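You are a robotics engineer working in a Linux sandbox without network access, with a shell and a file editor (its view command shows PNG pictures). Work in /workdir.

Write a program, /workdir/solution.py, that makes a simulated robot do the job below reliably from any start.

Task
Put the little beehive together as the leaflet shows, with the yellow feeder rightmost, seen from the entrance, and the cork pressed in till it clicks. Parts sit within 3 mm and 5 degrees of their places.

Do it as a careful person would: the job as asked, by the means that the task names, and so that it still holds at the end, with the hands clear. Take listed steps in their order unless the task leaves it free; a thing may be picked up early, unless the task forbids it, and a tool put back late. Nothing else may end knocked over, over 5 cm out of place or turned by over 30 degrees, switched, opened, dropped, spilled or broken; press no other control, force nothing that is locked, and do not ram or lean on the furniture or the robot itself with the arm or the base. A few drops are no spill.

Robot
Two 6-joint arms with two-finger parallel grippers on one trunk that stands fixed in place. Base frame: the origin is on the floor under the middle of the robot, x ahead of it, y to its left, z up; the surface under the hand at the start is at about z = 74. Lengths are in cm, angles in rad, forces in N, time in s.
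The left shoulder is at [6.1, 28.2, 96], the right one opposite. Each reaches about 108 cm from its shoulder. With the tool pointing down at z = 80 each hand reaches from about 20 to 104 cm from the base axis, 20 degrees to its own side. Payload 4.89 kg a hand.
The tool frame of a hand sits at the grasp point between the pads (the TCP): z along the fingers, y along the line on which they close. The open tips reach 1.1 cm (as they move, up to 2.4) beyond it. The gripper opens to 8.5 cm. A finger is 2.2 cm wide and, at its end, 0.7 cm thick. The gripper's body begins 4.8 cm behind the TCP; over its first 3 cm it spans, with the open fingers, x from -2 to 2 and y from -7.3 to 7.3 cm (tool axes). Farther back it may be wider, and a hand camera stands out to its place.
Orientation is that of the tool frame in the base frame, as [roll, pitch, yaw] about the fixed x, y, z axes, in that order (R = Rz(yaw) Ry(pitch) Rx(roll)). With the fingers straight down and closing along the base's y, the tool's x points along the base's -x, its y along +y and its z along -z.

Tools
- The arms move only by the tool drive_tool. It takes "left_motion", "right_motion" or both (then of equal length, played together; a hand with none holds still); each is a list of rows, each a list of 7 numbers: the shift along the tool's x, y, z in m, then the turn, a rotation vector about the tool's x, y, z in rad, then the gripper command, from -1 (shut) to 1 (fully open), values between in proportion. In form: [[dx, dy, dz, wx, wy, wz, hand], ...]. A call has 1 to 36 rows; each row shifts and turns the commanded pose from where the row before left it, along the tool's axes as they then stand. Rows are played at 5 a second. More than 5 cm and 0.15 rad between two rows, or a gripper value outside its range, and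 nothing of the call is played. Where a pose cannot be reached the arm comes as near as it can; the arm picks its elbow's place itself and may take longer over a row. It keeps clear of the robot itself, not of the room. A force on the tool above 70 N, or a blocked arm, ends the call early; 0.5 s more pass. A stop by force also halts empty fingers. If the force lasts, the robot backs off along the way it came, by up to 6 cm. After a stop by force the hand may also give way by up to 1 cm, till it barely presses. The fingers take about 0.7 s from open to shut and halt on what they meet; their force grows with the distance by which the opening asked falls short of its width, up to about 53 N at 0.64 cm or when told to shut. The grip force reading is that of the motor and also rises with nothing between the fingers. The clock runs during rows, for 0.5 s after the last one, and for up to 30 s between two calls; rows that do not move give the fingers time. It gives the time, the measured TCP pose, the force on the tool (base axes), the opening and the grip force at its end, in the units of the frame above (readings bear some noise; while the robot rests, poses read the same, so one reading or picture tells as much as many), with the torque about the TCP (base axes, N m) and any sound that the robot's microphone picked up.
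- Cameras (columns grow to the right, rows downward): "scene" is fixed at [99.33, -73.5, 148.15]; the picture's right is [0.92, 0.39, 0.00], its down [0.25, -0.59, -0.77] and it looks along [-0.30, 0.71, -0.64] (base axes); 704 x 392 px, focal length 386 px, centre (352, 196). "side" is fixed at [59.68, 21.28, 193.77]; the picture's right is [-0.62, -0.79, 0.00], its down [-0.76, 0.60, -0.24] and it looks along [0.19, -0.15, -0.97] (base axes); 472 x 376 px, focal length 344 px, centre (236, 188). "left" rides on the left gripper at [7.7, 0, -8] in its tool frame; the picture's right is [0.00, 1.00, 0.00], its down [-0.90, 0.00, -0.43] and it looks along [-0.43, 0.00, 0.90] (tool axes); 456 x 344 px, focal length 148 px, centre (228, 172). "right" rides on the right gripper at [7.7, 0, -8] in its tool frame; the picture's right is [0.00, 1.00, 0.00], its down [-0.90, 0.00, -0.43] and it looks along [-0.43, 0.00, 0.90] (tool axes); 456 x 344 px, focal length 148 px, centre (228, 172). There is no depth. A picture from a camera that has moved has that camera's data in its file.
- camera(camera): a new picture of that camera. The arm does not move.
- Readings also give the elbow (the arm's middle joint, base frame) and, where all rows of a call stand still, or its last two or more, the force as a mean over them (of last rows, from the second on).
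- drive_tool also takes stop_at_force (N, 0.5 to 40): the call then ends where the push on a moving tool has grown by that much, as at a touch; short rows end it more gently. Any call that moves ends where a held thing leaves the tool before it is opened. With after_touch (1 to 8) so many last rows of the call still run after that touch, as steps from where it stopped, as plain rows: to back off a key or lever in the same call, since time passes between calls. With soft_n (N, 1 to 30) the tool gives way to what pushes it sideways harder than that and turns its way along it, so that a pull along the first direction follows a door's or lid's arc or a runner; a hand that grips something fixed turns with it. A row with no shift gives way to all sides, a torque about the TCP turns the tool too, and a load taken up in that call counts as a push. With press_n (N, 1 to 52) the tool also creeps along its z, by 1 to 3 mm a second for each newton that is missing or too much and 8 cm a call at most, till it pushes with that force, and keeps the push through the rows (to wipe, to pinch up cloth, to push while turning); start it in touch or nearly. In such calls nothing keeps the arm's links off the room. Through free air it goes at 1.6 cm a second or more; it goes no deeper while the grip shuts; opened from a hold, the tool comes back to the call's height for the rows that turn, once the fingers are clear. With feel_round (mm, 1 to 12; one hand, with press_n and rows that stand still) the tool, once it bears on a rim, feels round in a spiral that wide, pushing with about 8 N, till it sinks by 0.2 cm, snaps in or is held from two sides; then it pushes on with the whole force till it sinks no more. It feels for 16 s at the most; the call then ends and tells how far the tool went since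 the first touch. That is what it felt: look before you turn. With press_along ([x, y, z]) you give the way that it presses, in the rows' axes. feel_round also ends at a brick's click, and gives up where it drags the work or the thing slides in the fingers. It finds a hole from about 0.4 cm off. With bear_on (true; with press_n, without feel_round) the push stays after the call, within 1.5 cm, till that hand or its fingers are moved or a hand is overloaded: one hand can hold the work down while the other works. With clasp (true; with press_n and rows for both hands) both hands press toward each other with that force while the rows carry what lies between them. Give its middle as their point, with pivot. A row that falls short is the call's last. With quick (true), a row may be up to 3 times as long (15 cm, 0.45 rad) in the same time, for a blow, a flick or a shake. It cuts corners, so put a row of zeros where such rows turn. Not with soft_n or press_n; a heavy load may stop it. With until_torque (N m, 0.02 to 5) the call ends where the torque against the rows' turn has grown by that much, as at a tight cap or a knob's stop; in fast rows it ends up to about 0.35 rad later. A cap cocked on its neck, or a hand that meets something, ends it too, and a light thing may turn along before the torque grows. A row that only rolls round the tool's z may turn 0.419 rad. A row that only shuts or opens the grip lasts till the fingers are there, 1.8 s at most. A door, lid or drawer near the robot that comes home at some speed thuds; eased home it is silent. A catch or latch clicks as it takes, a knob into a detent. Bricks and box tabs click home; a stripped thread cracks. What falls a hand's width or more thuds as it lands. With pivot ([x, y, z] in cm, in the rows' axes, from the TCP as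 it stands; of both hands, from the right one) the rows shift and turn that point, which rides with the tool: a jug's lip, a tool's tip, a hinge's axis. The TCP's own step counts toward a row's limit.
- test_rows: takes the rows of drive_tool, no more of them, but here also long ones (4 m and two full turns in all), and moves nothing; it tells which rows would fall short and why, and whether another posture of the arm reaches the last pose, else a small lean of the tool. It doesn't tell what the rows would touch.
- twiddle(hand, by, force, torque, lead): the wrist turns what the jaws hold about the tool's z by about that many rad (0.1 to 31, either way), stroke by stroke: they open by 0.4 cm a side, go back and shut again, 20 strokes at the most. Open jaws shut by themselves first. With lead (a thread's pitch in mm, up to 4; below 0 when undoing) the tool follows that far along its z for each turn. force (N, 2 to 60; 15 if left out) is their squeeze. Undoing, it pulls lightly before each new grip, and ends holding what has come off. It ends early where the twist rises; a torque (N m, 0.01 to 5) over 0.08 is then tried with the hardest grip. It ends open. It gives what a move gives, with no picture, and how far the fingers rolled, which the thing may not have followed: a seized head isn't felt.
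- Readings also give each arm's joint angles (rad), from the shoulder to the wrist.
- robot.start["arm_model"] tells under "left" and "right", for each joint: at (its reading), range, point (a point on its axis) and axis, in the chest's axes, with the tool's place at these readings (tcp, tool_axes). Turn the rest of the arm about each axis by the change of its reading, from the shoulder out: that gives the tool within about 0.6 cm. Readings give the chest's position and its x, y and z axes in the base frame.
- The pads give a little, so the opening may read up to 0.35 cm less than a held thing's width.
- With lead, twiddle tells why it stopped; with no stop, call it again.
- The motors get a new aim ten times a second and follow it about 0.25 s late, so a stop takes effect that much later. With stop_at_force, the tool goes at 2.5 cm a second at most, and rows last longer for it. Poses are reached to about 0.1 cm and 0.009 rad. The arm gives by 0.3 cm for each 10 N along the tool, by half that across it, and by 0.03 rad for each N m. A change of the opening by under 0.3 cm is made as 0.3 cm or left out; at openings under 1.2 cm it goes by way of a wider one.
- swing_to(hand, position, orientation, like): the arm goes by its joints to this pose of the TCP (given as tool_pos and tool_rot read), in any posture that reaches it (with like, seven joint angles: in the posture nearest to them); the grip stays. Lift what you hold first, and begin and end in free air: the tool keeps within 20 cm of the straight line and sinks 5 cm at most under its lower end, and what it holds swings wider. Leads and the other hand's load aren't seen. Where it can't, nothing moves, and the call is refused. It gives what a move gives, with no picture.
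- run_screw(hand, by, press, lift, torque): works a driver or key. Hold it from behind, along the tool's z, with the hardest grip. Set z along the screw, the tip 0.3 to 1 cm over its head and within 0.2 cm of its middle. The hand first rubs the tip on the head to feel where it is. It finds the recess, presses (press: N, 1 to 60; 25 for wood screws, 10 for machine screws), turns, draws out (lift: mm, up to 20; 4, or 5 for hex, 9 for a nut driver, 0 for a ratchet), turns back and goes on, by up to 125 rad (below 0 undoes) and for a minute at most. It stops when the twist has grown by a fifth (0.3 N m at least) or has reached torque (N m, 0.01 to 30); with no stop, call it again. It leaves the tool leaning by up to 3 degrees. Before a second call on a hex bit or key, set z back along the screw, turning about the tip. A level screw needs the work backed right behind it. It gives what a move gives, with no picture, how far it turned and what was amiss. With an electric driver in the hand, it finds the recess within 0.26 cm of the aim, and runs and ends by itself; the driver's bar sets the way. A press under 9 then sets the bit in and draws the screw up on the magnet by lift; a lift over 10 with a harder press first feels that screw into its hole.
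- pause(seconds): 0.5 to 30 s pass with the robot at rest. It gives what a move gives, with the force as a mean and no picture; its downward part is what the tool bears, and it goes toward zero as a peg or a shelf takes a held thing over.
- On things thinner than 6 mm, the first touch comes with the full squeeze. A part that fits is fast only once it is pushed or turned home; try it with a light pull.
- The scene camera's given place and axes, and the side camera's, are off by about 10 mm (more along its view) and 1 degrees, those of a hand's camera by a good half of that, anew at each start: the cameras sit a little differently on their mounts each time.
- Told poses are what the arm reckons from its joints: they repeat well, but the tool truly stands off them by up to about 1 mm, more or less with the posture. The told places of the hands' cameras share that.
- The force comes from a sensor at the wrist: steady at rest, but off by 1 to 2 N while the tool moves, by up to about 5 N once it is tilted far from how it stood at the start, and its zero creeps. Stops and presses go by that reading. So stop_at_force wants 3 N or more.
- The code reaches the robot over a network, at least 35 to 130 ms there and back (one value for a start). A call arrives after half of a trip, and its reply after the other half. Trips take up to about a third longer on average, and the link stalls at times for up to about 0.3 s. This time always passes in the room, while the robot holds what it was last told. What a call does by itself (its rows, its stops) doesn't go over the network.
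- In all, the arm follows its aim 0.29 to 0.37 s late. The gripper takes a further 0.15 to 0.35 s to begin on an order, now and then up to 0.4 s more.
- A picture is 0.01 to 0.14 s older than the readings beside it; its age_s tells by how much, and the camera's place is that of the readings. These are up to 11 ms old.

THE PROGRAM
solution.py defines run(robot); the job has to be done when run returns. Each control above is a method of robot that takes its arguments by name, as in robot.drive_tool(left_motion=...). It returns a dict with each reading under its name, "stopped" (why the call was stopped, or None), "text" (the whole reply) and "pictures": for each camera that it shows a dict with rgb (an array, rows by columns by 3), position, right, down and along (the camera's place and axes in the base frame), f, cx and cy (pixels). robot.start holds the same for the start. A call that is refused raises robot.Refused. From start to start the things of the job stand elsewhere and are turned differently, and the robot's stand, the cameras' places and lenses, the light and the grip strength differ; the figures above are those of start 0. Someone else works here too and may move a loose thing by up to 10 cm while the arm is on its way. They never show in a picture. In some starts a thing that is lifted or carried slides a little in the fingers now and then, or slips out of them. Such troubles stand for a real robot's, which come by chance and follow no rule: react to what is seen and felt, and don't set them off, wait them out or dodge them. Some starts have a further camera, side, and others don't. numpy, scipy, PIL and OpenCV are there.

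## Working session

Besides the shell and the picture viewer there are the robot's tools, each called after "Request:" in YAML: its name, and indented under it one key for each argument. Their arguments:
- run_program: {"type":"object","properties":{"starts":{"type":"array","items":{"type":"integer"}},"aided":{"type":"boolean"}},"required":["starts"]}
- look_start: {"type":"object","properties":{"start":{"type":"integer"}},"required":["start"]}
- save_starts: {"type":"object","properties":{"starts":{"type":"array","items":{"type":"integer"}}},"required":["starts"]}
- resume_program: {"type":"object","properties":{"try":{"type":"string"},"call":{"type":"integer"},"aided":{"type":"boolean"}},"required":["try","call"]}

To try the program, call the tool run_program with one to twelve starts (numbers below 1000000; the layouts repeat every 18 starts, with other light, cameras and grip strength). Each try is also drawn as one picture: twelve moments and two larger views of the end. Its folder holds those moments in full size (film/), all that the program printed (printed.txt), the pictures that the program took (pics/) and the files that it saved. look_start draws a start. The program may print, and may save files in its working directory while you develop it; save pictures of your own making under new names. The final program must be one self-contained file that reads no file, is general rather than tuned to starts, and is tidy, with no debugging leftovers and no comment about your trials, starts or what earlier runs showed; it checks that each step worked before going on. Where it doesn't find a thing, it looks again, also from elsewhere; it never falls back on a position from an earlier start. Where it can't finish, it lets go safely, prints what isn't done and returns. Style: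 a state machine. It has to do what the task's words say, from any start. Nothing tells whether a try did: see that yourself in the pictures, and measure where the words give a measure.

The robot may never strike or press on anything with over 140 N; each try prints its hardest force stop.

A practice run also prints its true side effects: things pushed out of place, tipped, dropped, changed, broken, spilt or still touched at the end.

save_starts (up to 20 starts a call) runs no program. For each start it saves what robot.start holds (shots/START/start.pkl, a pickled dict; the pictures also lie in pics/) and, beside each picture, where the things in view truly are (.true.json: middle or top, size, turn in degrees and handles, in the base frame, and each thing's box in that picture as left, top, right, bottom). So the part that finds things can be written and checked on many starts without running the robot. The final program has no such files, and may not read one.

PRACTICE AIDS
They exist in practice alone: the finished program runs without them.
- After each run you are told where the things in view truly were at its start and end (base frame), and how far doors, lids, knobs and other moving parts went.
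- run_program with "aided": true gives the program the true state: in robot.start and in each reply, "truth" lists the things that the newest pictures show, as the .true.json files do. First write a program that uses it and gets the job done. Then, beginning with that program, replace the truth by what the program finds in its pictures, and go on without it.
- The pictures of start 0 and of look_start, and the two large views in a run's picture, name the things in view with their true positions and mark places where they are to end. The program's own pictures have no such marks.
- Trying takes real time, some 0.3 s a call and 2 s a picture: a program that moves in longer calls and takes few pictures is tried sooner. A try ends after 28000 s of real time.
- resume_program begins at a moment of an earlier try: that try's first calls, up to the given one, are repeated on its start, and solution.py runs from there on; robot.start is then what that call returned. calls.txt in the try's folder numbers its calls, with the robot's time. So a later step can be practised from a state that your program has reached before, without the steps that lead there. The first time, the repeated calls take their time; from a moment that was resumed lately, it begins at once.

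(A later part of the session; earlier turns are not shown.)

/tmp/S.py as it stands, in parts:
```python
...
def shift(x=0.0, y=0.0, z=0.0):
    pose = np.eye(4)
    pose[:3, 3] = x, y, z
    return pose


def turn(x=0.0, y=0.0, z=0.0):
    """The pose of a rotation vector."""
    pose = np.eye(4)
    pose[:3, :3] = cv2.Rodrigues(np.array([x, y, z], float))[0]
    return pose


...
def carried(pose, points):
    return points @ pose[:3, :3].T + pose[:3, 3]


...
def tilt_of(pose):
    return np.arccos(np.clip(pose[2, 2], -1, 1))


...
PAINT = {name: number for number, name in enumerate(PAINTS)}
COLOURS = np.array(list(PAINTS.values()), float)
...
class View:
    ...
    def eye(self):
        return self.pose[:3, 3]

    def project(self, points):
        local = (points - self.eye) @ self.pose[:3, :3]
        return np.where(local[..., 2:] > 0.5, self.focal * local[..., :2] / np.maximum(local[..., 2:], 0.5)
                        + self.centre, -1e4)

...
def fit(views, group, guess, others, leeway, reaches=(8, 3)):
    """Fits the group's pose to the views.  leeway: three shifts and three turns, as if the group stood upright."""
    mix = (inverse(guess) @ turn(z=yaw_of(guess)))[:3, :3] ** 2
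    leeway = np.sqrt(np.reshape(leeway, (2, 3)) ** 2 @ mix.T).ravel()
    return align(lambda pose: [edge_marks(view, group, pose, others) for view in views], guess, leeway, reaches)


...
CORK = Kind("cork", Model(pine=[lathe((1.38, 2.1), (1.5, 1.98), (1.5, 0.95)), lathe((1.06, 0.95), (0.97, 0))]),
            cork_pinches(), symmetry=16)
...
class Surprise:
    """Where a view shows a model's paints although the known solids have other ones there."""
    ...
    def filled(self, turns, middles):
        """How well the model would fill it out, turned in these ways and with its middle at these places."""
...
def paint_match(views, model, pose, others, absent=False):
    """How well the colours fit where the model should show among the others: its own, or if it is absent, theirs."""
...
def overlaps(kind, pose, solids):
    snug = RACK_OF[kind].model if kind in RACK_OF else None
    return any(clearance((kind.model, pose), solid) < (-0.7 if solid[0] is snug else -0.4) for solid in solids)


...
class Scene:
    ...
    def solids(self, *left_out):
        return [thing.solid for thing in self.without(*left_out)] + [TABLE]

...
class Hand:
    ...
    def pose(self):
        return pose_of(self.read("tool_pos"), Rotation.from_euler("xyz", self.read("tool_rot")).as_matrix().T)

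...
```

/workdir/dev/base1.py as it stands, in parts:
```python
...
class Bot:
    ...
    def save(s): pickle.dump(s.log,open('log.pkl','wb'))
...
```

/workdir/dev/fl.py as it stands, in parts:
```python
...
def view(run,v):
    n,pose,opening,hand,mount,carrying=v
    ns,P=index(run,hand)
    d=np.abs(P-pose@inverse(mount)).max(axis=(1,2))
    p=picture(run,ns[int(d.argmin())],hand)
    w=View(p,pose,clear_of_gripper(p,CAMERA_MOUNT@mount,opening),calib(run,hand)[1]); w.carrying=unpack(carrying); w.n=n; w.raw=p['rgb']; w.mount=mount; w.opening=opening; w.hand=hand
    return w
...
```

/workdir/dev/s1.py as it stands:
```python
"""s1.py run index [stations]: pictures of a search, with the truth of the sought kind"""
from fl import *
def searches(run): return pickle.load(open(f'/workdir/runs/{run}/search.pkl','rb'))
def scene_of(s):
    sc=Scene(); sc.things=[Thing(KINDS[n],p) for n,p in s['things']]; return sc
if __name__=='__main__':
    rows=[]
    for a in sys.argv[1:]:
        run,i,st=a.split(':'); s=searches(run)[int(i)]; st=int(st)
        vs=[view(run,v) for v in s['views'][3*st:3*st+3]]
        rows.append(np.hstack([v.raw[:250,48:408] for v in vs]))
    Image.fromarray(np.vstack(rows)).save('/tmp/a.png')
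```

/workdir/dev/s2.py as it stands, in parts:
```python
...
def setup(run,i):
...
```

View /tmp/a.png

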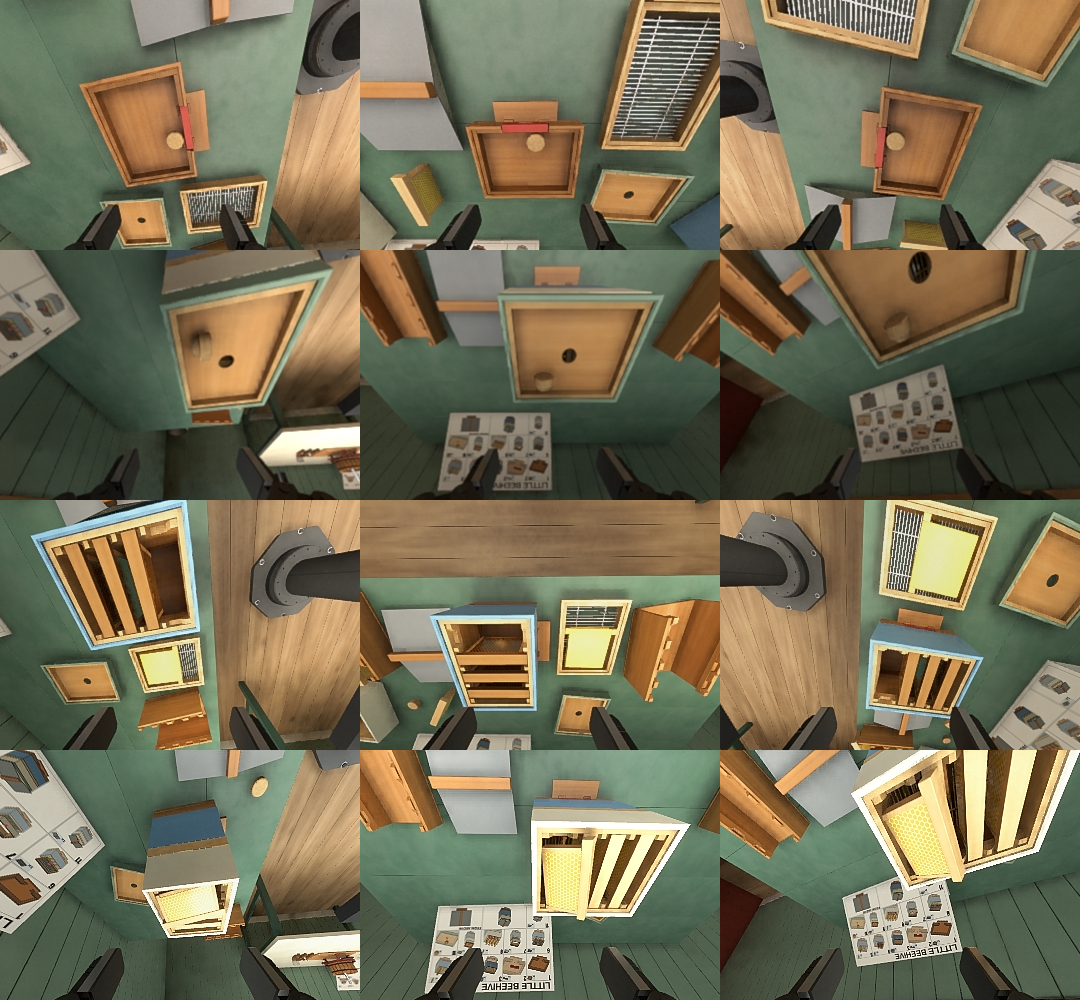

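```bash
cd /workdir; cat src/d_view.py; sed -n 1,40p src/b_solids.py
```

```text
# ------------------------------------------------------------------------------------- pictures

class View:
    """A picture with its camera's pose and the pixels that the gripper doesn't cover."""

    def __init__(self, picture, pose, clear=None, gain=1.0):
        self.image = cv2.GaussianBlur(np.asarray(picture["rgb"], np.float32), (0, 0), 0.6)
        self.pose = pose
        self.focal = picture["f"]
        self.centre = np.array([picture["cx"], picture["cy"]]) - 0.5
        self.clear = np.ones(self.image.shape[:2], np.uint8) if clear is None else clear
        self.paints = COLOURS * gain    # as they look to this camera, in this light
        self.carrying = []              # the (model, pose) of what the hand held

    @property
    def eye(self):
        return self.pose[:3, 3]

    def project(self, points):
        local = (points - self.eye) @ self.pose[:3, :3]
        return np.where(local[..., 2:] > 0.5, self.focal * local[..., :2] / np.maximum(local[..., 2:], 0.5)
                        + self.centre, -1e4)

    def rays(self, pixels):
        flat = (pixels - self.centre) / self.focal
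        return unit(np.c_[flat, np.ones(len(flat))]) @ self.pose[:3, :3].T

    def sees(self, pixels):
        rows, columns = self.clear.shape
        u, v = np.moveaxis(np.rint(pixels).astype(int), -1, 0)
        inside = (u >= 2) & (u < columns - 2) & (v >= 2) & (v < rows - 2)
        return inside & (self.clear[np.clip(v, 0, rows - 1), np.clip(u, 0, columns - 1)] > 0)

    def colours(self, pixels):
        """The colours at a two-dimensional array of pixels."""
        return cv2.remap(self.image, pixels.astype(np.float32), None, cv2.INTER_CUBIC, borderMode=cv2.BORDER_REPLICATE)


def camera_pose(picture):
    return pose_of(picture["position"], [picture["right"], picture["down"], picture["along"]])


def clear_of_gripper(picture, mount, opening):
    """The mask of the pixels that the hand's own gripper leaves free."""
    view = View(picture, mount)
    covered = np.zeros_like(view.clear)
    for solid in finger_solids(opening) + PALM:
        pixels = view.project(solid)
        pixels = pixels[pixels[:, 0] > -1e4].astype(np.int32)
        cv2.fillConvexPoly(covered, cv2.convexHull(pixels), 1)
    return 1 - cv2.dilate(covered, cv2.getStructuringElement(cv2.MORPH_ELLIPSE, (7, 7)))


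def shading(normals):
    """How bright faces look, compared with one that looks up."""
    return 0.55 + 0.45 * np.maximum(normals[..., 2:], 0)


def weighted_chroma(change):
    """A change of log colour, with its hue part stressed: shadows alter that part least."""
    return 2.0 * change - change.mean(axis=-1, keepdims=True)


@dataclasses.dataclass
class Marks:
    """Points on a model's visible edges, and where the picture has fitting edges across them."""
    view: View
    points: np.ndarray      # in the fitted frame
    pixels: np.ndarray
    normals: np.ndarray
    weights: np.ndarray
    contrast: np.ndarray    # the expected change of colour along the normal; zero where unknown
    offsets: np.ndarray = None
    strengths: np.ndarray = None

    def search(self, reach):
        """Finds up to four edges within so many pixels of each mark."""
        steps = np.arange(-reach - 1.5, reach + 1.6, 0.5)
        line = self.pixels[:, None] + steps[:, None] * self.normals[:, None]
        along = (self.normals @ [[0, 1], [-1, 0]])[:, None]
        colours = sum(self.view.colours(line + side * along) for side in (-1, 0, 1)) / 3
        level = colours[:, np.abs(steps) <= 4].mean(axis=1, keepdims=True)
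        level = 0.6 * level + 0.4 * level.mean(axis=2, keepdims=True) + 8
        change = weighted_chroma((colours[:, 3:] - colours[:, :-3]) / level)
        known = self.contrast.any(axis=1)[:, None]
        score = np.where(known, np.einsum("nsc,nc->ns", change, self.contrast), np.linalg.norm(change, axis=2))
        before, here, after = score[:, :-2], score[:, 1:-1], score[:, 2:]
        peak = (here > before) & (here >= after) & (here > 0.03) & self.view.sees(line[:, 2:-3])
        offsets = steps[2:-3] + 0.25 + 0.25 * (after - before) / np.maximum(2 * here - before - after, 1e-6)
        strengths = np.where(peak, here ** 2 / (here ** 2 + 0.11 ** 2), 0)
        best = np.argsort(-strengths, axis=1)[:, :4]
        self.offsets = np.take_along_axis(np.where(peak, offsets, 0), best, axis=1)
        self.strengths = np.take_along_axis(strengths, best, axis=1)
        return self

    def moves(self, pose):
        """How far each mark lies along its normal when the model is at this pose."""
        return ((self.view.project(carried(pose, self.points)) - self.pixels) * self.normals).sum(axis=1)

    def slopes(self, pose):
        """The change of moves with small shifts and turns in the model's own axes."""
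        base = self.moves(pose)
        return np.stack([(self.moves(pose @ nudge(1e-3 * axis)) - base) / 1e-3 for axis in np.eye(6)], axis=1)


def nudge(six):
    return shift(*six[:3]) @ turn(*six[3:])


def edge_marks(view, group, pose, others):
    """Marks the edges that a group of (model, place) pairs ought to show at this pose among the others."""
    things = [(model, pose @ place) for model, place in group] + others + view.carrying
    own = np.vstack([carried(place, model.points) for model, place in group])
    directions = np.vstack([model.directions @ (pose @ place)[:3, :3].T for model, place in group])
    points = carried(pose, own)
    pixels = view.project(points)
    kept = np.flatnonzero(view.sees(pixels))
    sight = points[kept] - view.eye
    kept = kept[cast(things, view.eye, unit(sight))[0] > np.linalg.norm(sight, axis=1) - 0.03]
    pixels = pixels[kept]
    run = (view.project(points[kept] + 0.01 * directions[kept]) - pixels) * 30
    normals = unit(run) @ [[0, 1], [-1, 0]]
    beside = pixels + np.array([-1.7, -0.45, 0.45, 1.7])[:, None, None] * normals
    _, paint, facing, _ = cast(things, view.eye, view.rays(beside.reshape(-1, 2)))
    paint, facing = paint.reshape(4, -1), facing.reshape(4, -1, 3)
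    shade = np.log(np.minimum(view.paints[paint] * shading(facing), 255))
    contrast = weighted_chroma(shade[2] - shade[1])
    size = np.linalg.norm(contrast, axis=1)
    unknown = (paint[1:3] == PAINT["unknown"]).any(axis=0)
    alone = (np.abs(shade[0] - shade[1]).max(axis=1) < 0.15) & (np.abs(shade[3] - shade[2]).max(axis=1) < 0.15)
    weights = (np.minimum(np.linalg.norm(run, axis=1), 4) * np.where(alone, 1, 0.35)
               * np.where(unknown, 0.6, np.clip(2 * size - 0.4, 0, 1)))
    good = weights > 0.1
    return Marks(view, own[kept][good], pixels[good], normals[good], weights[good],
                 (unit(contrast) * ~unknown[:, None])[good])


@dataclasses.dataclass
class Fit:
    pose: np.ndarray
    match: float = 0.0      # the share of the expected edges that the pictures show
    extent: float = 0.0     # about how many pixels long those edges are


def agreement(offsets, strengths, moves, width):
    return strengths * np.exp(-0.5 * ((offsets - moves[..., None]) / width) ** 2)


def balanced(weights, slopes):
    """Shares in which the short edges that fix one way across the table count as much as the long ones."""
    grip = weights[:, None] * np.abs(slopes[:, :2])
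    shares = (grip / (grip.sum(axis=0) + 0.1 * grip.sum())).sum(axis=1) + 1e-9
    return shares / shares.sum()


def best_jump(marks, pose, leeway, reach):
    """The nudge within the leeway that lays most marks on edges, by a narrowing random search."""
    slopes = np.vstack([m.slopes(pose) for m in marks])
    offsets, strengths, weights = (np.concatenate([getattr(m, name) for m in marks])
                                   for name in ("offsets", "strengths", "weights"))
    chance = np.random.default_rng(0)
    some = chance.choice(len(weights), 200, p=balanced(weights, slopes))
    steps = np.arange(-reach - 2, reach + 2.1, 0.25)
    span = np.minimum(leeway, reach / (np.sqrt((slopes[some] ** 2).mean(axis=0)) + 1e-6))
    best = np.zeros((1, 6))
    for count, share in ((2500, 1), (1200, 0.3), (800, 0.1)):
        table = agreement(offsets[some], strengths[some], steps[:, None], 0.8 + share * reach / 8).max(axis=2)
        tries = np.vstack([best, best[chance.integers(len(best), size=count)]
                           + share * span * chance.uniform(-1, 1, (count, 6))])
        rows = np.clip(np.rint((tries @ slopes[some].T - steps[0]) * 4).astype(int), 0, len(steps) - 1)
        score = table[rows, np.arange(len(some))].mean(axis=1) - 0.01 * ((tries / (leeway + 1e-9)) ** 2).sum(axis=1)
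        best = tries[np.argsort(-score)[:12]]
    return best[0]


def settle(marks, pose, prior, leeway):
    """Robust least squares of the marks on their edges, held toward the prior pose."""
    offsets, strengths, weights = (np.concatenate([getattr(m, name) for m in marks])
                                   for name in ("offsets", "strengths", "weights"))
    slopes = np.vstack([m.slopes(pose) for m in marks])
    stiffness = np.diag(1 / (leeway + 1e-5) ** 2)
    for width in (1.3, 1.0, 0.8, 0.6, 0.6, 0.6):
        moves = np.concatenate([m.moves(pose) for m in marks])
        agree = agreement(offsets, strengths, moves, width)
        misses = offsets[np.arange(len(moves)), agree.argmax(axis=1)] - moves
        trust = weights * agree.max(axis=1) / 2
        away = inverse(prior) @ pose
        normal = slopes.T @ (trust[:, None] * slopes) + stiffness
        pull = slopes.T @ (trust * misses) - stiffness @ np.r_[away[:3, 3], rotation_vector(away)]
        pose = pose @ nudge(np.linalg.solve(normal, pull))
    return Fit(pose, balanced(weights, slopes) @ agreement(offsets, strengths, moves, 0.9).max(axis=1), weights.sum())


def align(mark, guess, leeway, reaches):
    """Lays the marks that mark(pose) gives on the pictures' edges, searching ever fewer pixels round them."""
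    leeway = np.array(leeway, float)
    result = Fit(guess)
    for reach in reaches:
        marks = [m.search(reach) for m in mark(result.pose) if len(m.points)]
        if sum(len(m.points) for m in marks) < 8:
            return Fit(guess)
        jump = best_jump(marks, result.pose, leeway, reach) if reach > 3 else np.zeros(6)
        result = settle(marks, result.pose @ nudge(jump), guess, leeway)
    return result


def fit(views, group, guess, others, leeway, reaches=(8, 3)):
    """Fits the group's pose to the views.  leeway: three shifts and three turns, as if the group stood upright."""
    mix = (inverse(guess) @ turn(z=yaw_of(guess)))[:3, :3] ** 2
    leeway = np.sqrt(np.reshape(leeway, (2, 3)) ** 2 @ mix.T).ravel()
    return align(lambda pose: [edge_marks(view, group, pose, others) for view in views], guess, leeway, reaches)


def track(views, group, guess, others, tight, *wider):
    """A fit within the tight leeway, unless one of the wider (leeway, margin) matches better by its margin."""
    options = [(fit(views, group, guess, others, tight, (3, 2)), 0)]
    options += [(fit(views, group, guess, others, leeway, (12, 5, 2)), margin) for leeway, margin in wider]
    return max(options, key=lambda each: each[0].match - each[1])[0]


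def mount_error(pictures):
    """How a hand's camera sits off its told place, from the outline of the open gripper in its pictures."""
    view = View(dict(pictures[0], rgb=np.mean([picture["rgb"] for picture in pictures], axis=0)), np.eye(4))
    lines = carried(inverse(CAMERA_MOUNT), np.vstack([FINGER_OUTLINE, FINGER_OUTLINE[:, ::-1] * [1, -1, 1]]))
    runs = np.repeat(lines[:, 1] - lines[:, 0], 8, axis=0)
    points = np.repeat(lines[:, 0], 8, axis=0) + runs * np.tile(np.arange(0.5, 8) / 8, len(lines))[:, None]

    def mark(pose):
        pixels = view.project(carried(pose, points))
        normals = unit(view.project(carried(pose, points + 0.01 * runs)) - pixels) @ [[0, 1], [-1, 0]]
        seen = view.sees(pixels + [0, 3])
        return [Marks(view, points[seen], pixels[seen], normals[seen], np.full(seen.sum(), 4.0),
                      unit(np.ones_like(points[seen])))]

    guesses = [align(mark, shift(*offset), (1, 1, 1, 0.012, 0.012, 0.012), (16, 6, 3))
               for offset in itertools.product((-0.8, 0, 0.8), (-0.8, 0, 0.8), (-1.5, -0.75, 0, 0.75, 1.5))]
    best = max(guesses, key=lambda guess: guess.match)
    found = align(mark, shift(*best.pose[:3, 3]), (1, 1, 1, 0.02, 0.02, 0.02), (8, 4, 2, 2))
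    return inverse(found.pose), found.match

# --------------------------------------------------------------------------------------- solids

PAINTS = {  # red, green and blue of a face that looks up
    "unknown": (100, 100, 100), "green": (97, 117, 93), "pine": (238, 205, 145), "cedar": (205, 144, 85),
    "blue": (120, 162, 190), "white": (225, 221, 203), "mint": (135, 158, 122), "slate": (173, 173, 167),
    "red": (222, 98, 80), "yellow": (245, 228, 95), "ochre": (215, 172, 35), "honey": (250, 205, 90), "brood": (122, 72, 20),
    "wire": (101, 103, 91), "black": (45, 42, 38)}
PAINT = {name: number for number, name in enumerate(PAINTS)}
COLOURS = np.array(list(PAINTS.values()), float)


def box(x0, x1, y0, y1, z0, z1):
    return np.array(list(itertools.product((x0, x1), (y0, y1), (z0, z1))), float)


def prism(outline, axis, low, high):
    """An outline in the two other axes, drawn out along this axis."""
    return np.vstack([np.insert(np.array(outline, float), axis, end, axis=1) for end in (low, high)])


def ring(half_x, half_y, outline):
    """Four mitred walls round a rectangle; the outline is in (distance outward, height)."""
    out, z = np.array(outline, float).T
    corner = {(sx, sy): np.c_[sx * (half_x + out), sy * (half_y + out), z] for sx in (-1, 1) for sy in (-1, 1)}
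    return [np.vstack([corner[a], corner[b]]) for a, b in
            (((-1, -1), (1, -1)), ((-1, 1), (1, 1)), ((-1, -1), (-1, 1)), ((1, -1), (1, 1)))]


def lathe(*circles, sides=20):
    angles = np.arange(sides) * 2 * np.pi / sides
    return np.vstack([np.c_[r * np.cos(angles), r * np.sin(angles), np.full(sides, z)] for r, z in circles])


def mirrored(solid, x=False, y=False):
    return [solid * [sx, sy, 1] for sx in ((1, -1) if x else (1,)) for sy in ((1, -1) if y else (1,))]


class Model:
    """A rigid shape made of painted convex solids, with points along its edges."""
```

```bash
cd /workdir/dev; export OMP_NUM_THREADS=1 OPENBLAS_NUM_THREADS=1; cat > s4.py <<'E'
"""best fit near the truth in a missed search, and the gain maps"""
from s2 import *
rows=[]
for a in sys.argv[1:]:
    run,i=a.split(':'); s,sc,kind,T=setup(run,int(i)); vs=[view(run,v) for v in s['views'][:3]]
    others=sc.solids(); c=np.array(T['centre']); R=[]
    rng=np.random.default_rng(0)
    for k in range(60):
        t=np.radians(T['tilt'])
        A=turn(z=np.radians(T['yaw'])+rng.choice([0,np.pi/2,np.pi,-np.pi/2]) if kind is not CORK else rng.uniform(0,6.3))@turn(x=t*rng.choice([-1,1]))
        g=shift(*c)@A@shift(*-kind.model.middle)
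        f=fit(vs,[(kind.model,np.eye(4))],g,others,(0.6,0.6,0.5,0.15,0.15,0.15),(12,8,4,2)); R.append(f)
    f=max(R,key=lambda f:f.match)
    S=[Surprise(v,kind.model,others) for v in vs]
    print(a,kind.name,'match %.2f ext %.0f'%(f.match,f.extent),'present %.2f absent %.2f'%tuple(paint_match(vs,kind.model,f.pose,others,e) for e in (False,True)),'e',(carried(f.pose,kind.model.middle)-c).round(1),'tilt',np.degrees(tilt_of(f.pose)).round(),'ov',overlaps(kind,f.pose,others),
      'filled',[float(x.filled(f.pose[None,:3,:3],carried(f.pose,kind.model.middle)[None])[0].round()) for x in S])
    pickle.dump(f.pose,open(f'/tmp/true_{run}_{i}.pkl','wb'))
    rows.append(np.hstack([cv2.resize(np.uint8(np.clip(128+200*x.gain[1:].max(axis=0),0,255)),None,fx=2,fy=2)[:250,48:408] for x in S]))
Image.fromarray(np.vstack(rows)).save('/tmp/a.png')
E
time python s4.py 028_start102:0 028_start93:5 028_start95:1 028_start97:2
```

```text
028_start102:0 cork match 0.76 ext 258 present 0.73 absent 0.71 e [-0.1 -0.1  0.1] tilt 2.0 ov False filled [19.0, -2.0, 8.0]
028_start93:5 cork match 0.51 ext 406 present 0.50 absent 0.67 e [-0.1  0.1 -0.1] tilt 90.0 ov False filled [-3.0, -17.0, 1.0]
028_start95:1 feeder match 0.49 ext 506 present 0.13 absent 0.19 e [ 1.1 -0.7  1.5] tilt 87.0 ov True filled [-15.0, -13.0, -8.0]
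028_start97:2 shallow frame match 0.32 ext 874 present 0.47 absent 0.27 e [-0.4 -0.4 -0.3] tilt 57.0 ov False filled [-34.0, 9.0, 16.0]
real	0m43.495s
user	0m41.543s
sys	0m1.746s
```

```bash
cd /workdir; cat src/e_parts.py; sed -n 40,119p src/b_solids.py
```

```text
# ---------------------------------------------------------------------------------------- parts
# A part's frame has its origin in the middle of its underside and x along the hive's long side.
# The entrance looks toward -y, so that +x is to the right for one who stands before it.

TABLE_HEIGHT = 74.0
TABLE = (Model(green=[box(30, 150, -100, 100, -3, 0)]), shift(z=TABLE_HEIGHT))
SPIGOT = 0.55           # how deep a tier sits in the collar of the one below
SLOTS = np.array([-1.5, -0.5, 0.5, 1.5])
SLOT_PITCH, RACK_PITCH = 3.5, 4.3
LUG_DEPTH = 0.8         # from a box's rim down to the tops of its frames


def wall(*outline):
    return ring(7.6, 5.8, outline)


def collar(height):
    return wall((0.58, height - SPIGOT), (1.2, height - SPIGOT), (1.2, height), (0.81, height))


def lining(height):
    return wall((0, 0), (0.58, 0), (0.58, height - SPIGOT), (0, height - SPIGOT))


def cladding(height):
    return wall((0.58, 0.5), (1.2, 0.5), (1.2, height - SPIGOT), (0.58, height - SPIGOT)) + collar(height)


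def notched_rails(pitch, end, bottom, ledge):
    """Two rails along x, each with five teeth between which four frames hang."""
    solids = mirrored(box(-end, end, 5.1, 5.8, bottom, ledge), y=True)
    for middle in pitch * np.arange(-2, 3):
        corners = np.array([(sign * (pitch / 2 - notch) + middle, z) for sign in (-1, 1)
                            for notch, z in ((0.92, ledge), (1.48, ledge + 1.02))])
        corners[np.abs(corners[:, 0]) > 2 * pitch, 0] = np.sign(middle) * end
        solids += mirrored(prism(corners, 1, 5.1, 5.8), y=True)
    return solids


def floor_model():
    solids = [box(-7.6, 7.6, -5.8, 5.8, 0, 1.2), box(-3.6, 3.6, -7, -5.8, 0, 1.2), box(-5, 5, -10, -7, 0, 1.2)]
    for front, *rest in (wall((0, 0), (1.2, 0), (1.2, 3.8 - SPIGOT), (0, 3.8 - SPIGOT)), collar(3.8)):
        solids += rest + mirrored(np.maximum(front, [3.6, -np.inf, -np.inf]), x=True)
    for y in (-7.45, -5.7):
        solids += mirrored(box(2.05, 3.6, y, y + 0.35, 1.2, 1.8), x=True)
    return Model(cedar=solids)


def box_model(height, paint):
    return Model(pine=lining(height) + notched_rails(SLOT_PITCH, 7.6, height - 3, height - 2),
                 **{paint: cladding(height)})


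def frame_model(height, paint, comb):
    bars = [box(-0.9, 0.9, -5.7, 5.7, height - 1.2, height), box(-0.9, 0.9, -4.7, 4.7, 0, 0.4)]
    bars += mirrored(box(-0.9, 0.9, 4.3, 4.7, 0.4, height - 1.2), y=True)
    return Model(**{paint: bars, comb: [box(-0.77, 0.77, -4.3, 4.3, 0.4, height - 1.2)]})


def feeder_model():
    trough, rim = (ring(0.65, 4.4, [(0, low), (0.25, low), (0.25, high), (0, high)])
                   for low, high in ((0, 9.7), (9.7, 9.8)))
    return Model(ochre=trough + [box(-0.65, 0.65, -4.4, 4.4, 0, 0.4)],
                 yellow=rim + mirrored(box(-0.9, 0.9, 4.65, 5.7, 8.6, 9.8), y=True))


def cover_model():
    circle = np.array([(np.cos(angle), np.sin(angle)) for angle in np.arange(17) * np.pi / 8])
    rim = circle / np.abs(circle).max(axis=1, keepdims=True) * [7.6, 5.8]
    plate = [prism(np.vstack([1.1 * circle[k:k + 2], rim[k:k + 2]]), 2, 0.3, 1.0) for k in range(16)]
    return Model(cedar=plate, pine=lining(3.0), mint=cladding(3.0))


def roof_model():
    slope = prism([(0, 3.71), (0.86, 3.71), (9.6, 1.29), (9.55, 0.97), (0, 3.39)], 1, -7.6, 7.6)
    return Model(slate=mirrored(slope, x=True), cedar=[box(-0.88, 0.88, -7.55, 7.55, 3.7, 5.4)],
                 white=[prism([(-8.8, 0.5), (8.8, 0.5), (8.8, 1.15), (0, 3.39), (-8.8, 1.15)], 1, -7, 7)],
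                 pine=[box(-8.18, 8.18, -6.38, 6.38, 0, 0.5)])


def rack_model(ledge, **frames):
    solids = [box(-8.77, 8.77, -6.38, 6.38, 0, 0.8)] + notched_rails(RACK_PITCH, 8.77, 0.8, ledge)
    solids += mirrored(box(-8.77, 8.77, 5.8, 6.38, 0.8, ledge + 0.57), y=True)
    painted = {"cedar": solids}
    for part, (half, low, high) in {"bar": (5.7, ledge, ledge + 1.2), "comb": (4.7, 1.6, ledge)}.items():
        if part in frames:
            painted.setdefault(frames[part], []).extend(box(x - 0.9, x + 0.9, -half, half, low, high)
                                                        for x in RACK_PITCH * SLOTS)
    return Model(**painted)


@dataclasses.dataclass(eq=False)
class Pinch:
    """A place where the fingers can take a part."""
    tips: np.ndarray    # the pose between their tips: they close along its x, and its z points toward the wrist
    width: float
    openings: tuple     # for going down over it, the preferred one first
    drawback: float = 0.0
    leans: tuple = tuple(np.radians(np.arange(-50, 51, 10)))    # about the line on which they close


def turning_pinches(height, pinches):
    """These pinches at a slant, from above and from below: they give a fallen part a quarter turn."""
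    return [Pinch(flip @ pinch.tips, pinch.width, pinch.openings, 2.0, (-np.pi / 4, np.pi / 4))
            for pinch in pinches for flip in (np.eye(4), shift(z=height) @ turn(x=np.pi))]


def wall_pinches(height, depth, long_wall=1.2):
    ends = [Pinch(shift(side * 8.2, y, height - depth), 1.2, (3.0, 2.0), abs(y) / 5)
            for side in (-1, 1) for y in (-3.3, 0, 3.3)]
    return ends + [Pinch(upright(x, side * (7 - long_wall / 2), height - depth, np.pi / 2), long_wall,
                         (long_wall + 1.8, long_wall + 0.8), abs(x) / 5 + 0.7 * (long_wall - 1.2))
                   for side in (-1, 1) for x in (-3.5, 0, 3.5)]


def box_pinches(height):
    return wall_pinches(height, 2.9, long_wall=1.9) + turning_pinches(height, wall_pinches(height, 1.7))


def frame_pinches(height):
    """By the top bar; and for a frame that lies flat, by a lug or, if it is low enough, from top to bottom."""
    bar = [Pinch(shift(0, y, height - depth), 1.8, (3.4, 2.8, 2.2), abs(y) / 5 + 1.5 - depth)
           for depth in (1.5, 1.0) for y in (-3.6, 3.6, -1.8, 1.8, 0)]
    flat = []
    for face, end in itertools.product((-1, 1), repeat=2):
        on_table = shift(-0.8 * face) @ turn(y=face * np.pi / 2)
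        flat += [Pinch(shift(0, end * (4.92 + 1.1 * np.cos(lean)), height - 0.6) @ on_table @ shift(z=1.1 * np.sin(lean))
                       @ turn(x=-end * lean), 1.2, (3.0, 2.2), 4 + 2 * lean, (0,)) for lean in (0.3, 0.45, 0.6)]
        if height < FULL_OPENING - 1.5:
            flat.append(Pinch(shift(0, end * 2.5, height / 2) @ on_table, height, (height + 1.6, height + 0.8), 0, (-0.8, 0.8)))
    return bar + turning_pinches(height, bar[:2]) + flat


def lifting_pinch(tips, width):
    """A pinch by which a fallen part is only lifted out of a tight spot."""
    return Pinch(tips, width, (width + 1.6, width + 0.8), 3.0, (-0.35, 0, 0.35))


def block_pinches():
    tops = [Pinch(upright(x, 0, 0.75 - abs(x) / 7, np.pi / 2), 1.2, (3.0, 2.0), abs(x) / 2) for x in (-2.6, 0, 2.6)]
    ends = [Pinch(shift(0, y, 0.15), 7.0, (8.4,)) for y in (-0.35, 0.35)]
    sides = [lifting_pinch(shift(x, 0, 0.975) @ turn(z=face) @ turn(y=np.pi / 2) @ shift(z=-depth), 1.95)
             for x in (-2.6, -1.2, 1.2, 2.6) for face in (-np.pi / 2, np.pi / 2) for depth in (0.45, 0.1)]
    below = [lifting_pinch(shift(z=1.95) @ turn(x=np.pi) @ pinch.tips, 1.2) for pinch in tops[::2]]
    return tops + turning_pinches(1.95, ends) + sides + below


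def cork_pinches():
    headings = [turn(z=angle) for angle in np.arange(16) * np.pi / 8]
    tops = [Pinch(heading @ shift(z=1.1), 3.0, (5.0, 4.0), leans=Pinch.leans[2:-2]) for heading in headings[:8]]
    aside = [Pinch(heading @ shift(0, y, 0.15), 3.0, (5.0, 4.0)) for heading in headings[:8] for y in (-0.5, 0.5)]
    lengthwise = [lifting_pinch(heading @ shift(-0.9, 0, 1.05) @ turn(y=np.pi / 2), 2.1) for heading in headings[::2]]
    below = [lifting_pinch(heading @ shift(z=1.9) @ turn(x=np.pi), 3.0) for heading in headings[:8:2]]
    return tops + turning_pinches(2.1, aside) + lengthwise + below


@dataclasses.dataclass(eq=False)
class Kind:
    name: str
    model: Model
    pinches: list = ()
    symmetry: int = 2       # in how many ways, turned about the vertical, it looks the same
    levels: tuple = (0.0,)  # how far above the table it may stand or hang
    loaded: Model = None    # how a rack looks with its frames

    @property
    def looks(self):
        return [self.model] + [self.loaded] * bool(self.loaded)


FRAME_LEVELS = (0.0, 0.8, 1.6)
FLOOR = Kind("floor", floor_model(), [pinch for pinch in wall_pinches(3.8, 2.2) if pinch.tips[1, 3] > -6], symmetry=1)
BLOCK = Kind("entrance block", Model(red=[box(-3.5, 3.5, -0.6, 0.6, 0.7, 1.95)]
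                                     + mirrored(box(1.2, 3.5, -0.6, 0.6, 0, 0.7), x=True)), block_pinches())
DEEP_BOX = Kind("deep box", box_model(11.6, "blue"), box_pinches(11.6))
DEEP_FRAME = Kind("deep frame", frame_model(9.8, "cedar", "brood"), frame_pinches(9.8), levels=FRAME_LEVELS)
FEEDER = Kind("feeder", feeder_model(), frame_pinches(9.8), levels=FRAME_LEVELS)
EXCLUDER = Kind("queen excluder", Model(pine=lining(3.0) + cladding(3.0), wire=[box(-7.6, 7.6, -5.8, 5.8, 0.2, 0.58)]),
                wall_pinches(3.0, 2.0))
SHALLOW_BOX = Kind("shallow box", box_model(8.4, "white"), box_pinches(8.4))
SHALLOW_FRAME = Kind("shallow frame", frame_model(6.6, "pine", "honey"), frame_pinches(6.6), levels=FRAME_LEVELS)
COVER = Kind("inner cover", cover_model(), wall_pinches(3.0, 1.7))
CORK = Kind("cork", Model(pine=[lathe((1.38, 2.1), (1.5, 1.98), (1.5, 0.95)), lathe((1.06, 0.95), (0.97, 0))]),
            cork_pinches(), symmetry=16)
ROOF = Kind("roof", roof_model(), [Pinch(shift(0, y, 3.9), 1.8, (3.6,), abs(y) / 4) for y in (-3, 0, 3)])
DEEP_RACK = Kind("deep rack", rack_model(10.2), loaded=rack_model(10.2, bar="cedar", comb="brood"))
SHALLOW_RACK = Kind("shallow rack", rack_model(7.0), loaded=rack_model(7.0, bar="pine", comb="honey"))
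RACK_OF = {DEEP_FRAME: DEEP_RACK, FEEDER: DEEP_RACK, SHALLOW_FRAME: SHALLOW_RACK}
TIERS = (FLOOR, DEEP_BOX, EXCLUDER, SHALLOW_BOX, COVER, ROOF)
INVENTORY = {ROOF: 1, DEEP_BOX: 1, SHALLOW_BOX: 1, EXCLUDER: 1, COVER: 1, FLOOR: 1, DEEP_RACK: 1,
             SHALLOW_RACK: 1, DEEP_FRAME: 3, FEEDER: 1, SHALLOW_FRAME: 4, BLOCK: 1, CORK: 1}


@functools.cache
def rests(kind):
    """How a part lies on the plane z = 0: upright, on each of its four sides, and upside down."""
    points, poses = kind.model.points, [np.eye(4)]
    faces = ConvexHull(points - kind.model.middle).equations
    for down in ((1, 0, 0), (-1, 0, 0), (0, 1, 0), (0, -1, 0), UP):
        normal = faces[np.argmin(faces[:, :3] @ down / faces[:, 3]), :3]
        pose = turn(*Rotation.align_vectors(-UP, normal)[0].as_rotvec()) @ shift(*-kind.model.middle)
        poses.append(shift(z=-carried(pose, points)[:, 2].min()) @ pose)
    return poses


def hive_steps():
    """The leaflet's steps after the floor: each part's kind and its place in the floor's frame."""
    steps, level = [(BLOCK, shift(0, -6.4, 1.2))], 3.8 - SPIGOT
    for tier, frames in ((DEEP_BOX, [DEEP_FRAME] * 3 + [FEEDER]), (EXCLUDER, []),
                         (SHALLOW_BOX, [SHALLOW_FRAME] * 4), (COVER, []), (ROOF, [])):
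        top = level + tier.model.high[2]
        steps.append((tier, shift(z=level)))
        steps += [(frame, shift(x, 0, top - LUG_DEPTH - frame.model.high[2]))
                  for frame, x in zip(frames, SLOT_PITCH * SLOTS)]
        if tier is COVER:
            steps.append((CORK, shift(z=level + 0.05)))
        level = top - SPIGOT
    return steps


STEPS = hive_steps()
    """A rigid shape made of painted convex solids, with points along its edges."""

    def __init__(self, **solids_by_paint):
        painted = [(PAINT[paint], solid) for paint, solids in solids_by_paint.items() for solid in solids]
        self.paints = np.array([paint for paint, _ in painted])
        faces, points, directions = [], [], []
        for _, solid in painted:
            planes = ConvexHull(solid).equations
            planes = planes[np.unique(planes.round(4) + 0.0, axis=0, return_index=True)[1]]
            faces.append(planes)
            on_face = np.abs(solid @ planes[:, :3].T + planes[:, 3]) < 1e-3
            for a, b in itertools.combinations(range(len(solid)), 2):
                if (on_face[a] & on_face[b]).sum() >= 2:
                    count = int(np.linalg.norm(solid[b] - solid[a]) / 0.3) + 1
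                    points.append(solid[a] + np.outer((np.arange(count) + 0.5) / count, solid[b] - solid[a]))
                    directions.append(np.tile(unit(solid[b] - solid[a]), (count, 1)))
        self.planes = np.tile(np.float32([0, 0, 0, -1e3]), (len(faces), max(map(len, faces)), 1))
        for row, planes in zip(self.planes, faces):
            row[:len(planes)] = planes
        points, directions = np.vstack(points), np.vstack(directions)
        self.low, self.high = points.min(axis=0), points.max(axis=0)
        self.middle = (self.low + self.high) / 2
        self.radius = np.linalg.norm(self.high - self.middle)
        once = np.unique(points.round(2) + 0.0, axis=0, return_index=True)[1]
        once = once[self._is_edge(points[once], directions[once])]
        self.points, self.directions = points[once], directions[once]

    def _is_edge(self, points, directions):
        """False for seams that are buried or lie in a flat face of one paint."""
        u = unit(np.cross(directions, [0.31, 0.53, 0.79]))
        v = np.cross(directions, u)
        around = []
        for angle in np.arange(16) * np.pi / 8:
            gaps = self._gaps(points + 0.02 * (np.cos(angle) * u + np.sin(angle) * v))
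            around.append(np.where(gaps.min(axis=1) < 1e-4, self.paints[gaps.argmin(axis=1)], -1))
        around = np.array(around)
        filled = (around >= 0).sum(axis=0)
        one_paint = ((around == around.max(axis=0)) | (around < 0)).all(axis=0)
        return (filled < 16) & ~((filled == 8) & one_paint)

    def _gaps(self, points):
        return (np.einsum("nk,spk->nsp", points.astype(np.float32), self.planes[..., :3], optimize=True)
                + self.planes[..., 3]).max(axis=2)

    def distance(self, points):
        """About how far the points lie outside the shape; below zero inside."""
        return self._gaps(points).min(axis=1)

    def cast(self, origin, rays):
        """For each unit ray: how far it goes, and the paint and normal of the face that it meets."""
        solids, faces = self.planes.shape[:2]
        normals = self.planes[..., :3].reshape(-1, 3)
        slope = (normals @ rays.T.astype(np.float32)).reshape(solids, faces, -1)
        slope[np.abs(slope) < 1e-9] = 1e-9
        reach = -(self.planes @ np.r_[origin, 1].astype(np.float32))[..., None] / slope
        entering = np.where(slope < 0, reach, -np.inf)
        enter = entering.max(axis=1)
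        enter[(enter > np.where(slope > 0, reach, np.inf).min(axis=1)) | (enter < 0)] = np.inf
        solid, each = enter.argmin(axis=0), np.arange(len(rays))
        face = entering[solid, :, each].argmax(axis=1)
        return enter[solid, each], self.paints[solid], self.planes[solid, face, :3]


def cast(things, origin, rays):
    """Follows unit rays among (model, pose) pairs: depth, paint, normal and the number of the thing met."""
    depth, paint = np.full(len(rays), np.inf), np.zeros(len(rays), int)
    normal, met = np.tile(UP, (len(rays), 1)), np.full(len(rays), -1)
    for number, (model, pose) in enumerate(things):
        start, local = (origin - pose[:3, 3]) @ pose[:3, :3], rays @ pose[:3, :3]
        ends = (np.array([model.low - 0.05, model.high + 0.05]) - start)[:, None] / (local + 1e-12)
        enter, leave = ends.min(axis=0).max(axis=1), ends.max(axis=0).min(axis=1)
        near = np.flatnonzero((enter < leave) & (leave > 0) & (enter < depth))
        if len(near):
            reach, paints, normals = model.cast(start, local[near])
            nearer = reach < depth[near]
            near = near[nearer]
            depth[near], paint[near], met[near] = reach[nearer], paints[nearer], number
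            normal[near] = normals[nearer] @ pose[:3, :3].T
    return depth, paint, normal, met
```

View /tmp/a.png

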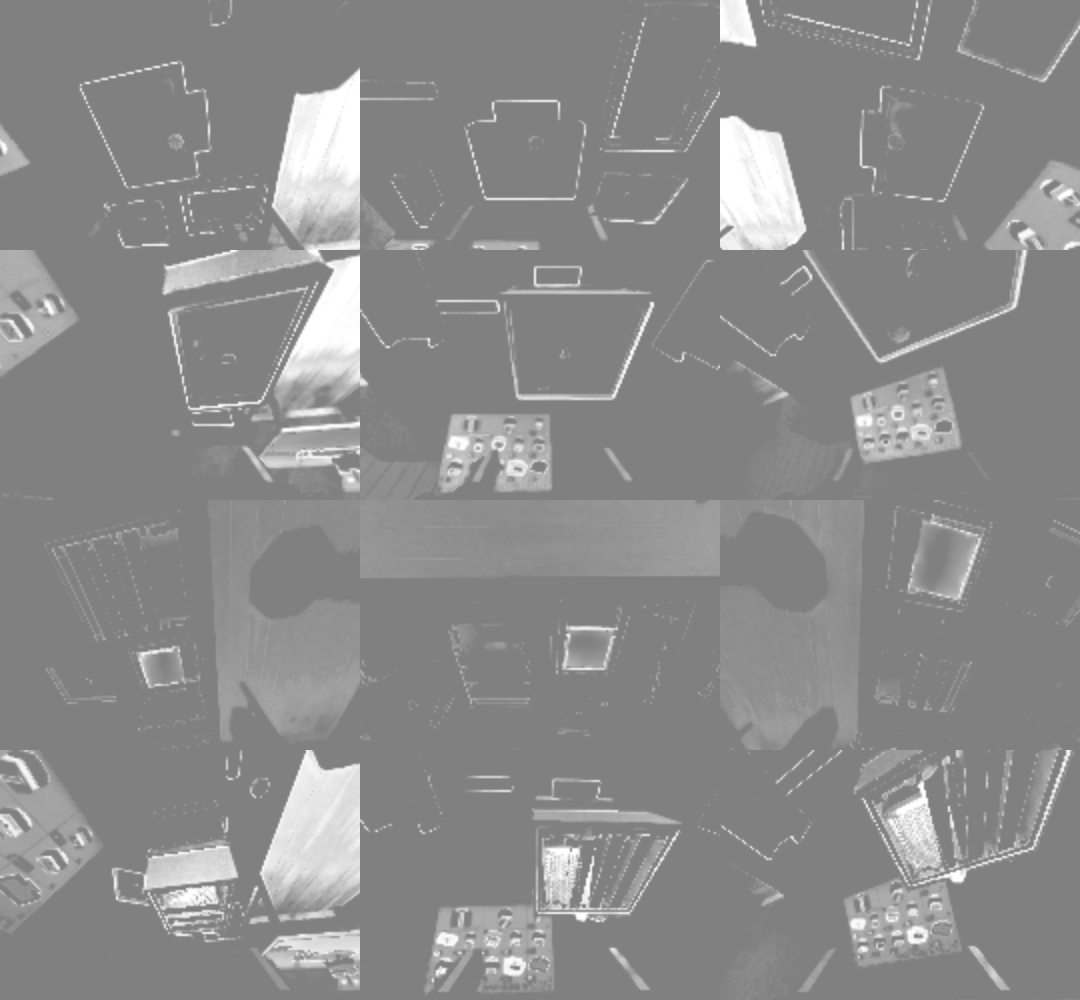

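```bash
cd /workdir/dev; export OMP_NUM_THREADS=1 OPENBLAS_NUM_THREADS=1; cat > t47.py <<'E'
from s2 import *
rows=[]
for a in ['028_start95:1','028_start97:2']:
    run,i=a.split(':'); s,sc,kind,T=setup(run,int(i)); vs=[view(run,v) for v in s['views'][:3]]
    print(T, vs[0].paints[PAINT['green']]/COLOURS[PAINT['green']])
    c=np.array(T['centre'])
    row=[]
    for v in vs:
        p=v.project(c[None])[0].astype(int); print(v.raw[p[1],p[0]], v.raw[p[1]+8,p[0]+8])
        im=np.pad(v.raw,((80,80),(80,80),(0,0)))[p[1]:p[1]+160,p[0]:p[0]+160]
        row.append(cv2.resize(im,None,fx=2.4,fy=2.4,interpolation=cv2.INTER_CUBIC))
    rows.append(np.hstack(row))
Image.fromarray(np.vstack(rows)).save('/tmp/a.png')
E
python t47.py; cat fl.py
```

```text
{'name': 'frame feeder', 'centre': [75.3, 8.8, 75.7], 'size': [1.8, 11.4, 9.8], 'yaw': 173.0, 'tilt': 90, 'foot_top_z': [74.8, 76.6]} [0.95 0.95 0.92]
[234 234 168] [234 235 163]
[239 240 170] [239 239 157]
[230 230 173] [230 230 153]
{'name': 'shallow frame', 'centre': [84.1, 2.4, 98.8], 'size': [1.8, 11.4, 6.6], 'yaw': -95.0, 'tilt': 63, 'foot_top_z': [96.0, 101.7]} [1.02 1.1  1.12]
[235 233 169] [252 252 209]
[239 228 124] [255 255 174]
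[255 253 158] [241 222 111]
"""load fits of a debug run"""
import sys, pickle, json, glob, numpy as np, cv2
sys.path.insert(0,'/workdir')
import importlib.util, os
os.system('cd /workdir && cat src/[a-z]_*.py > /tmp/S.py')
sys.path.insert(0,'/tmp')
import S
from S import *
from PIL import Image
np.set_printoptions(precision=2, suppress=True, linewidth=200)
KINDS={k.name:k for k in INVENTORY}
MODELS={k.name:k.model for k in INVENTORY}; MODELS['table']=TABLE[0]
NAMES = {'hive floor':FLOOR,'entrance block':BLOCK,'deep hive box':DEEP_BOX,'deep frame':DEEP_FRAME,'frame feeder':FEEDER,'queen excluder':EXCLUDER,'shallow hive box':SHALLOW_BOX,'shallow frame':SHALLOW_FRAME,'inner cover':COVER,'cork bung':CORK,'hive roof':ROOF}
def unpack(L): return [(MODELS[n],p) for n,p in L]
def picture(run,n,hand):
    f=f'/workdir/runs/{run}/pics/{n:03d}_{hand}'
    d=json.load(open(f+'.json')); d['rgb']=np.array(Image.open(f+'.png').convert('RGB')); return d
@functools.cache
def index(run,hand):
    fs=sorted(glob.glob(f'/workdir/runs/{run}/pics/*_{hand}.json'))
    return [int(os.path.basename(f).split('_')[0]) for f in fs], np.array([camera_pose(json.load(open(f))) for f in fs])
def view(run,v):
    n,pose,opening,hand,mount,carrying=v
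    ns,P=index(run,hand)
    d=np.abs(P-pose@inverse(mount)).max(axis=(1,2))
    p=picture(run,ns[int(d.argmin())],hand)
    w=View(p,pose,clear_of_gripper(p,CAMERA_MOUNT@mount,opening),calib(run,hand)[1]); w.carrying=unpack(carrying); w.n=n; w.raw=p['rgb']; w.mount=mount; w.opening=opening; w.hand=hand
    return w
def fits(run): return pickle.load(open(f'/workdir/runs/{run}/fits.pkl','rb'))
def six(T): return np.r_[T[:3, 3], np.degrees(rotation_vector(T))]
def truth_of(kind,pose,truth):
    c = carried(pose, kind.model.middle)
    T = [t for t in truth or [] if NAMES.get(t['name']) is kind]
    return min(T, key=lambda t: np.linalg.norm(t['centre'] - c)) if T else None
def true_pose(kind,pose,truth):
    t=truth_of(kind,pose,truth)
    yaw=yaw_of(pose)+wrapped(np.radians(t['yaw'])-yaw_of(pose),np.pi)
    return upright(*t['centre'],yaw)@shift(*-kind.model.middle)
def draw(v,sets,others,scale=4,pad=25,box=None):
    """sets: list of (group,pose,colour)"""
    im=cv2.resize(v.raw,None,fx=scale,fy=scale,interpolation=cv2.INTER_CUBIC); P=[]
    for group,pose,col in sets:
        m=edge_marks(v,group,pose,others)
        for p,w in zip(m.pixels,m.weights):
            q=((p+0.5)*scale-0.5); cv2.circle(im,(int(q[0]*16),int(q[1]*16)),16,col,-1,cv2.LINE_AA,4)
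        P.append(m.pixels)
    P=np.vstack(P)
    a=np.maximum(P.min(0)-pad,0).astype(int)*scale; b=(P.max(0)+pad).astype(int)*scale
    if box: a=np.array(box[:2])*scale; b=np.array(box[2:])*scale
    return im[a[1]:b[1],a[0]:b[0]]
def side(ims,f):
    H=max(i.shape[0] for i in ims)
    Image.fromarray(np.hstack([np.pad(i,((0,H-i.shape[0]),(0,4),(0,0))) for i in ims])).save(f)
@functools.cache
def calib(run,hand):
    f=f'/workdir/runs/{run}/calib_{hand}.pkl'
    ns,_=index(run,hand); ns=[n for n in ns if n>0][:5]
    pics=[picture(run,n,hand) for n in ns]
    if not os.path.exists(f): pickle.dump(mount_error(pics)[0],open(f,'wb'))
    m=pickle.load(open(f,'rb'))
    return m,light_gain([View(p,camera_pose(p)@m,clear_of_gripper(p,CAMERA_MOUNT@m,8.5)) for p in pics]),pics
def survey_views(run):
    views=[]
    for hand in HANDS:
        m,g,pics=calib(run,hand)
        for p in pics:
            v=View(p,camera_pose(p)@m,clear_of_gripper(p,CAMERA_MOUNT@m,8.5),g); v.raw=p['rgb']; views.append(v)
    return views
def survey_things(run):
    import re
    T=[]
    for l in open(f'/workdir/runs/{run}/trace.txt'):
        if l.startswith(('CHOOSE','SEARCH')): break
        m=re.match(r'   ([a-z ]+) \[(.*)\]',l)
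        if m:
            v=np.array(m[2].split(),float); T.append(Thing(KINDS[m[1]],shift(*v[:3])@turn(*np.radians(v[3:]))))
    return T
def start_truth(run):
    s=int(run.split('start')[1])
    T=json.load(open(glob.glob(f'/workdir/shots/{s%18}/pics/*scene*.true.json')[0]))
    return T if isinstance(T,list) else T.get('things',T)
def holds(run):
    """sequences of look_holding fits, one list per grasp: (kind, pinch, lean, [fit...], hive errs)"""
    import re
    F=fits(run); by={}
    for f in F: by.setdefault(f['n'],[]).append(f)
    seqs=[]; n=0
    for l in open(f'/workdir/runs/{run}/trace.txt'):
        m=re.search(r'#(\d+)',l)
        if m: n=int(m[1])
        m=re.match(r'== (.*) at .* lean (\d+) .*Pinch\(x=([-\d.]+), y=([-\d.]+), bottom=([\d.]+), heading=(?:np.float64\()?([\d.]+)',l)
        if m: cur=dict(kind=KINDS[m[1]],lean=int(m[2]),pinch=[float(m[k]) for k in (3,4,5,6)],looks=[]); seqs.append(cur)
        if l.startswith('      hold'): cur['looks'].append(dict(f=by[n][0],hive=None,n=n))
        if l.startswith('      hive') and cur['looks'] and cur['looks'][-1]['n']==n and 'err' in l:
            cur['looks'][-1]['hive']=np.array(re.search(r'err \[(.*?)\]',l)[1].split(),float)
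    return [s for s in seqs if s['looks']]
```

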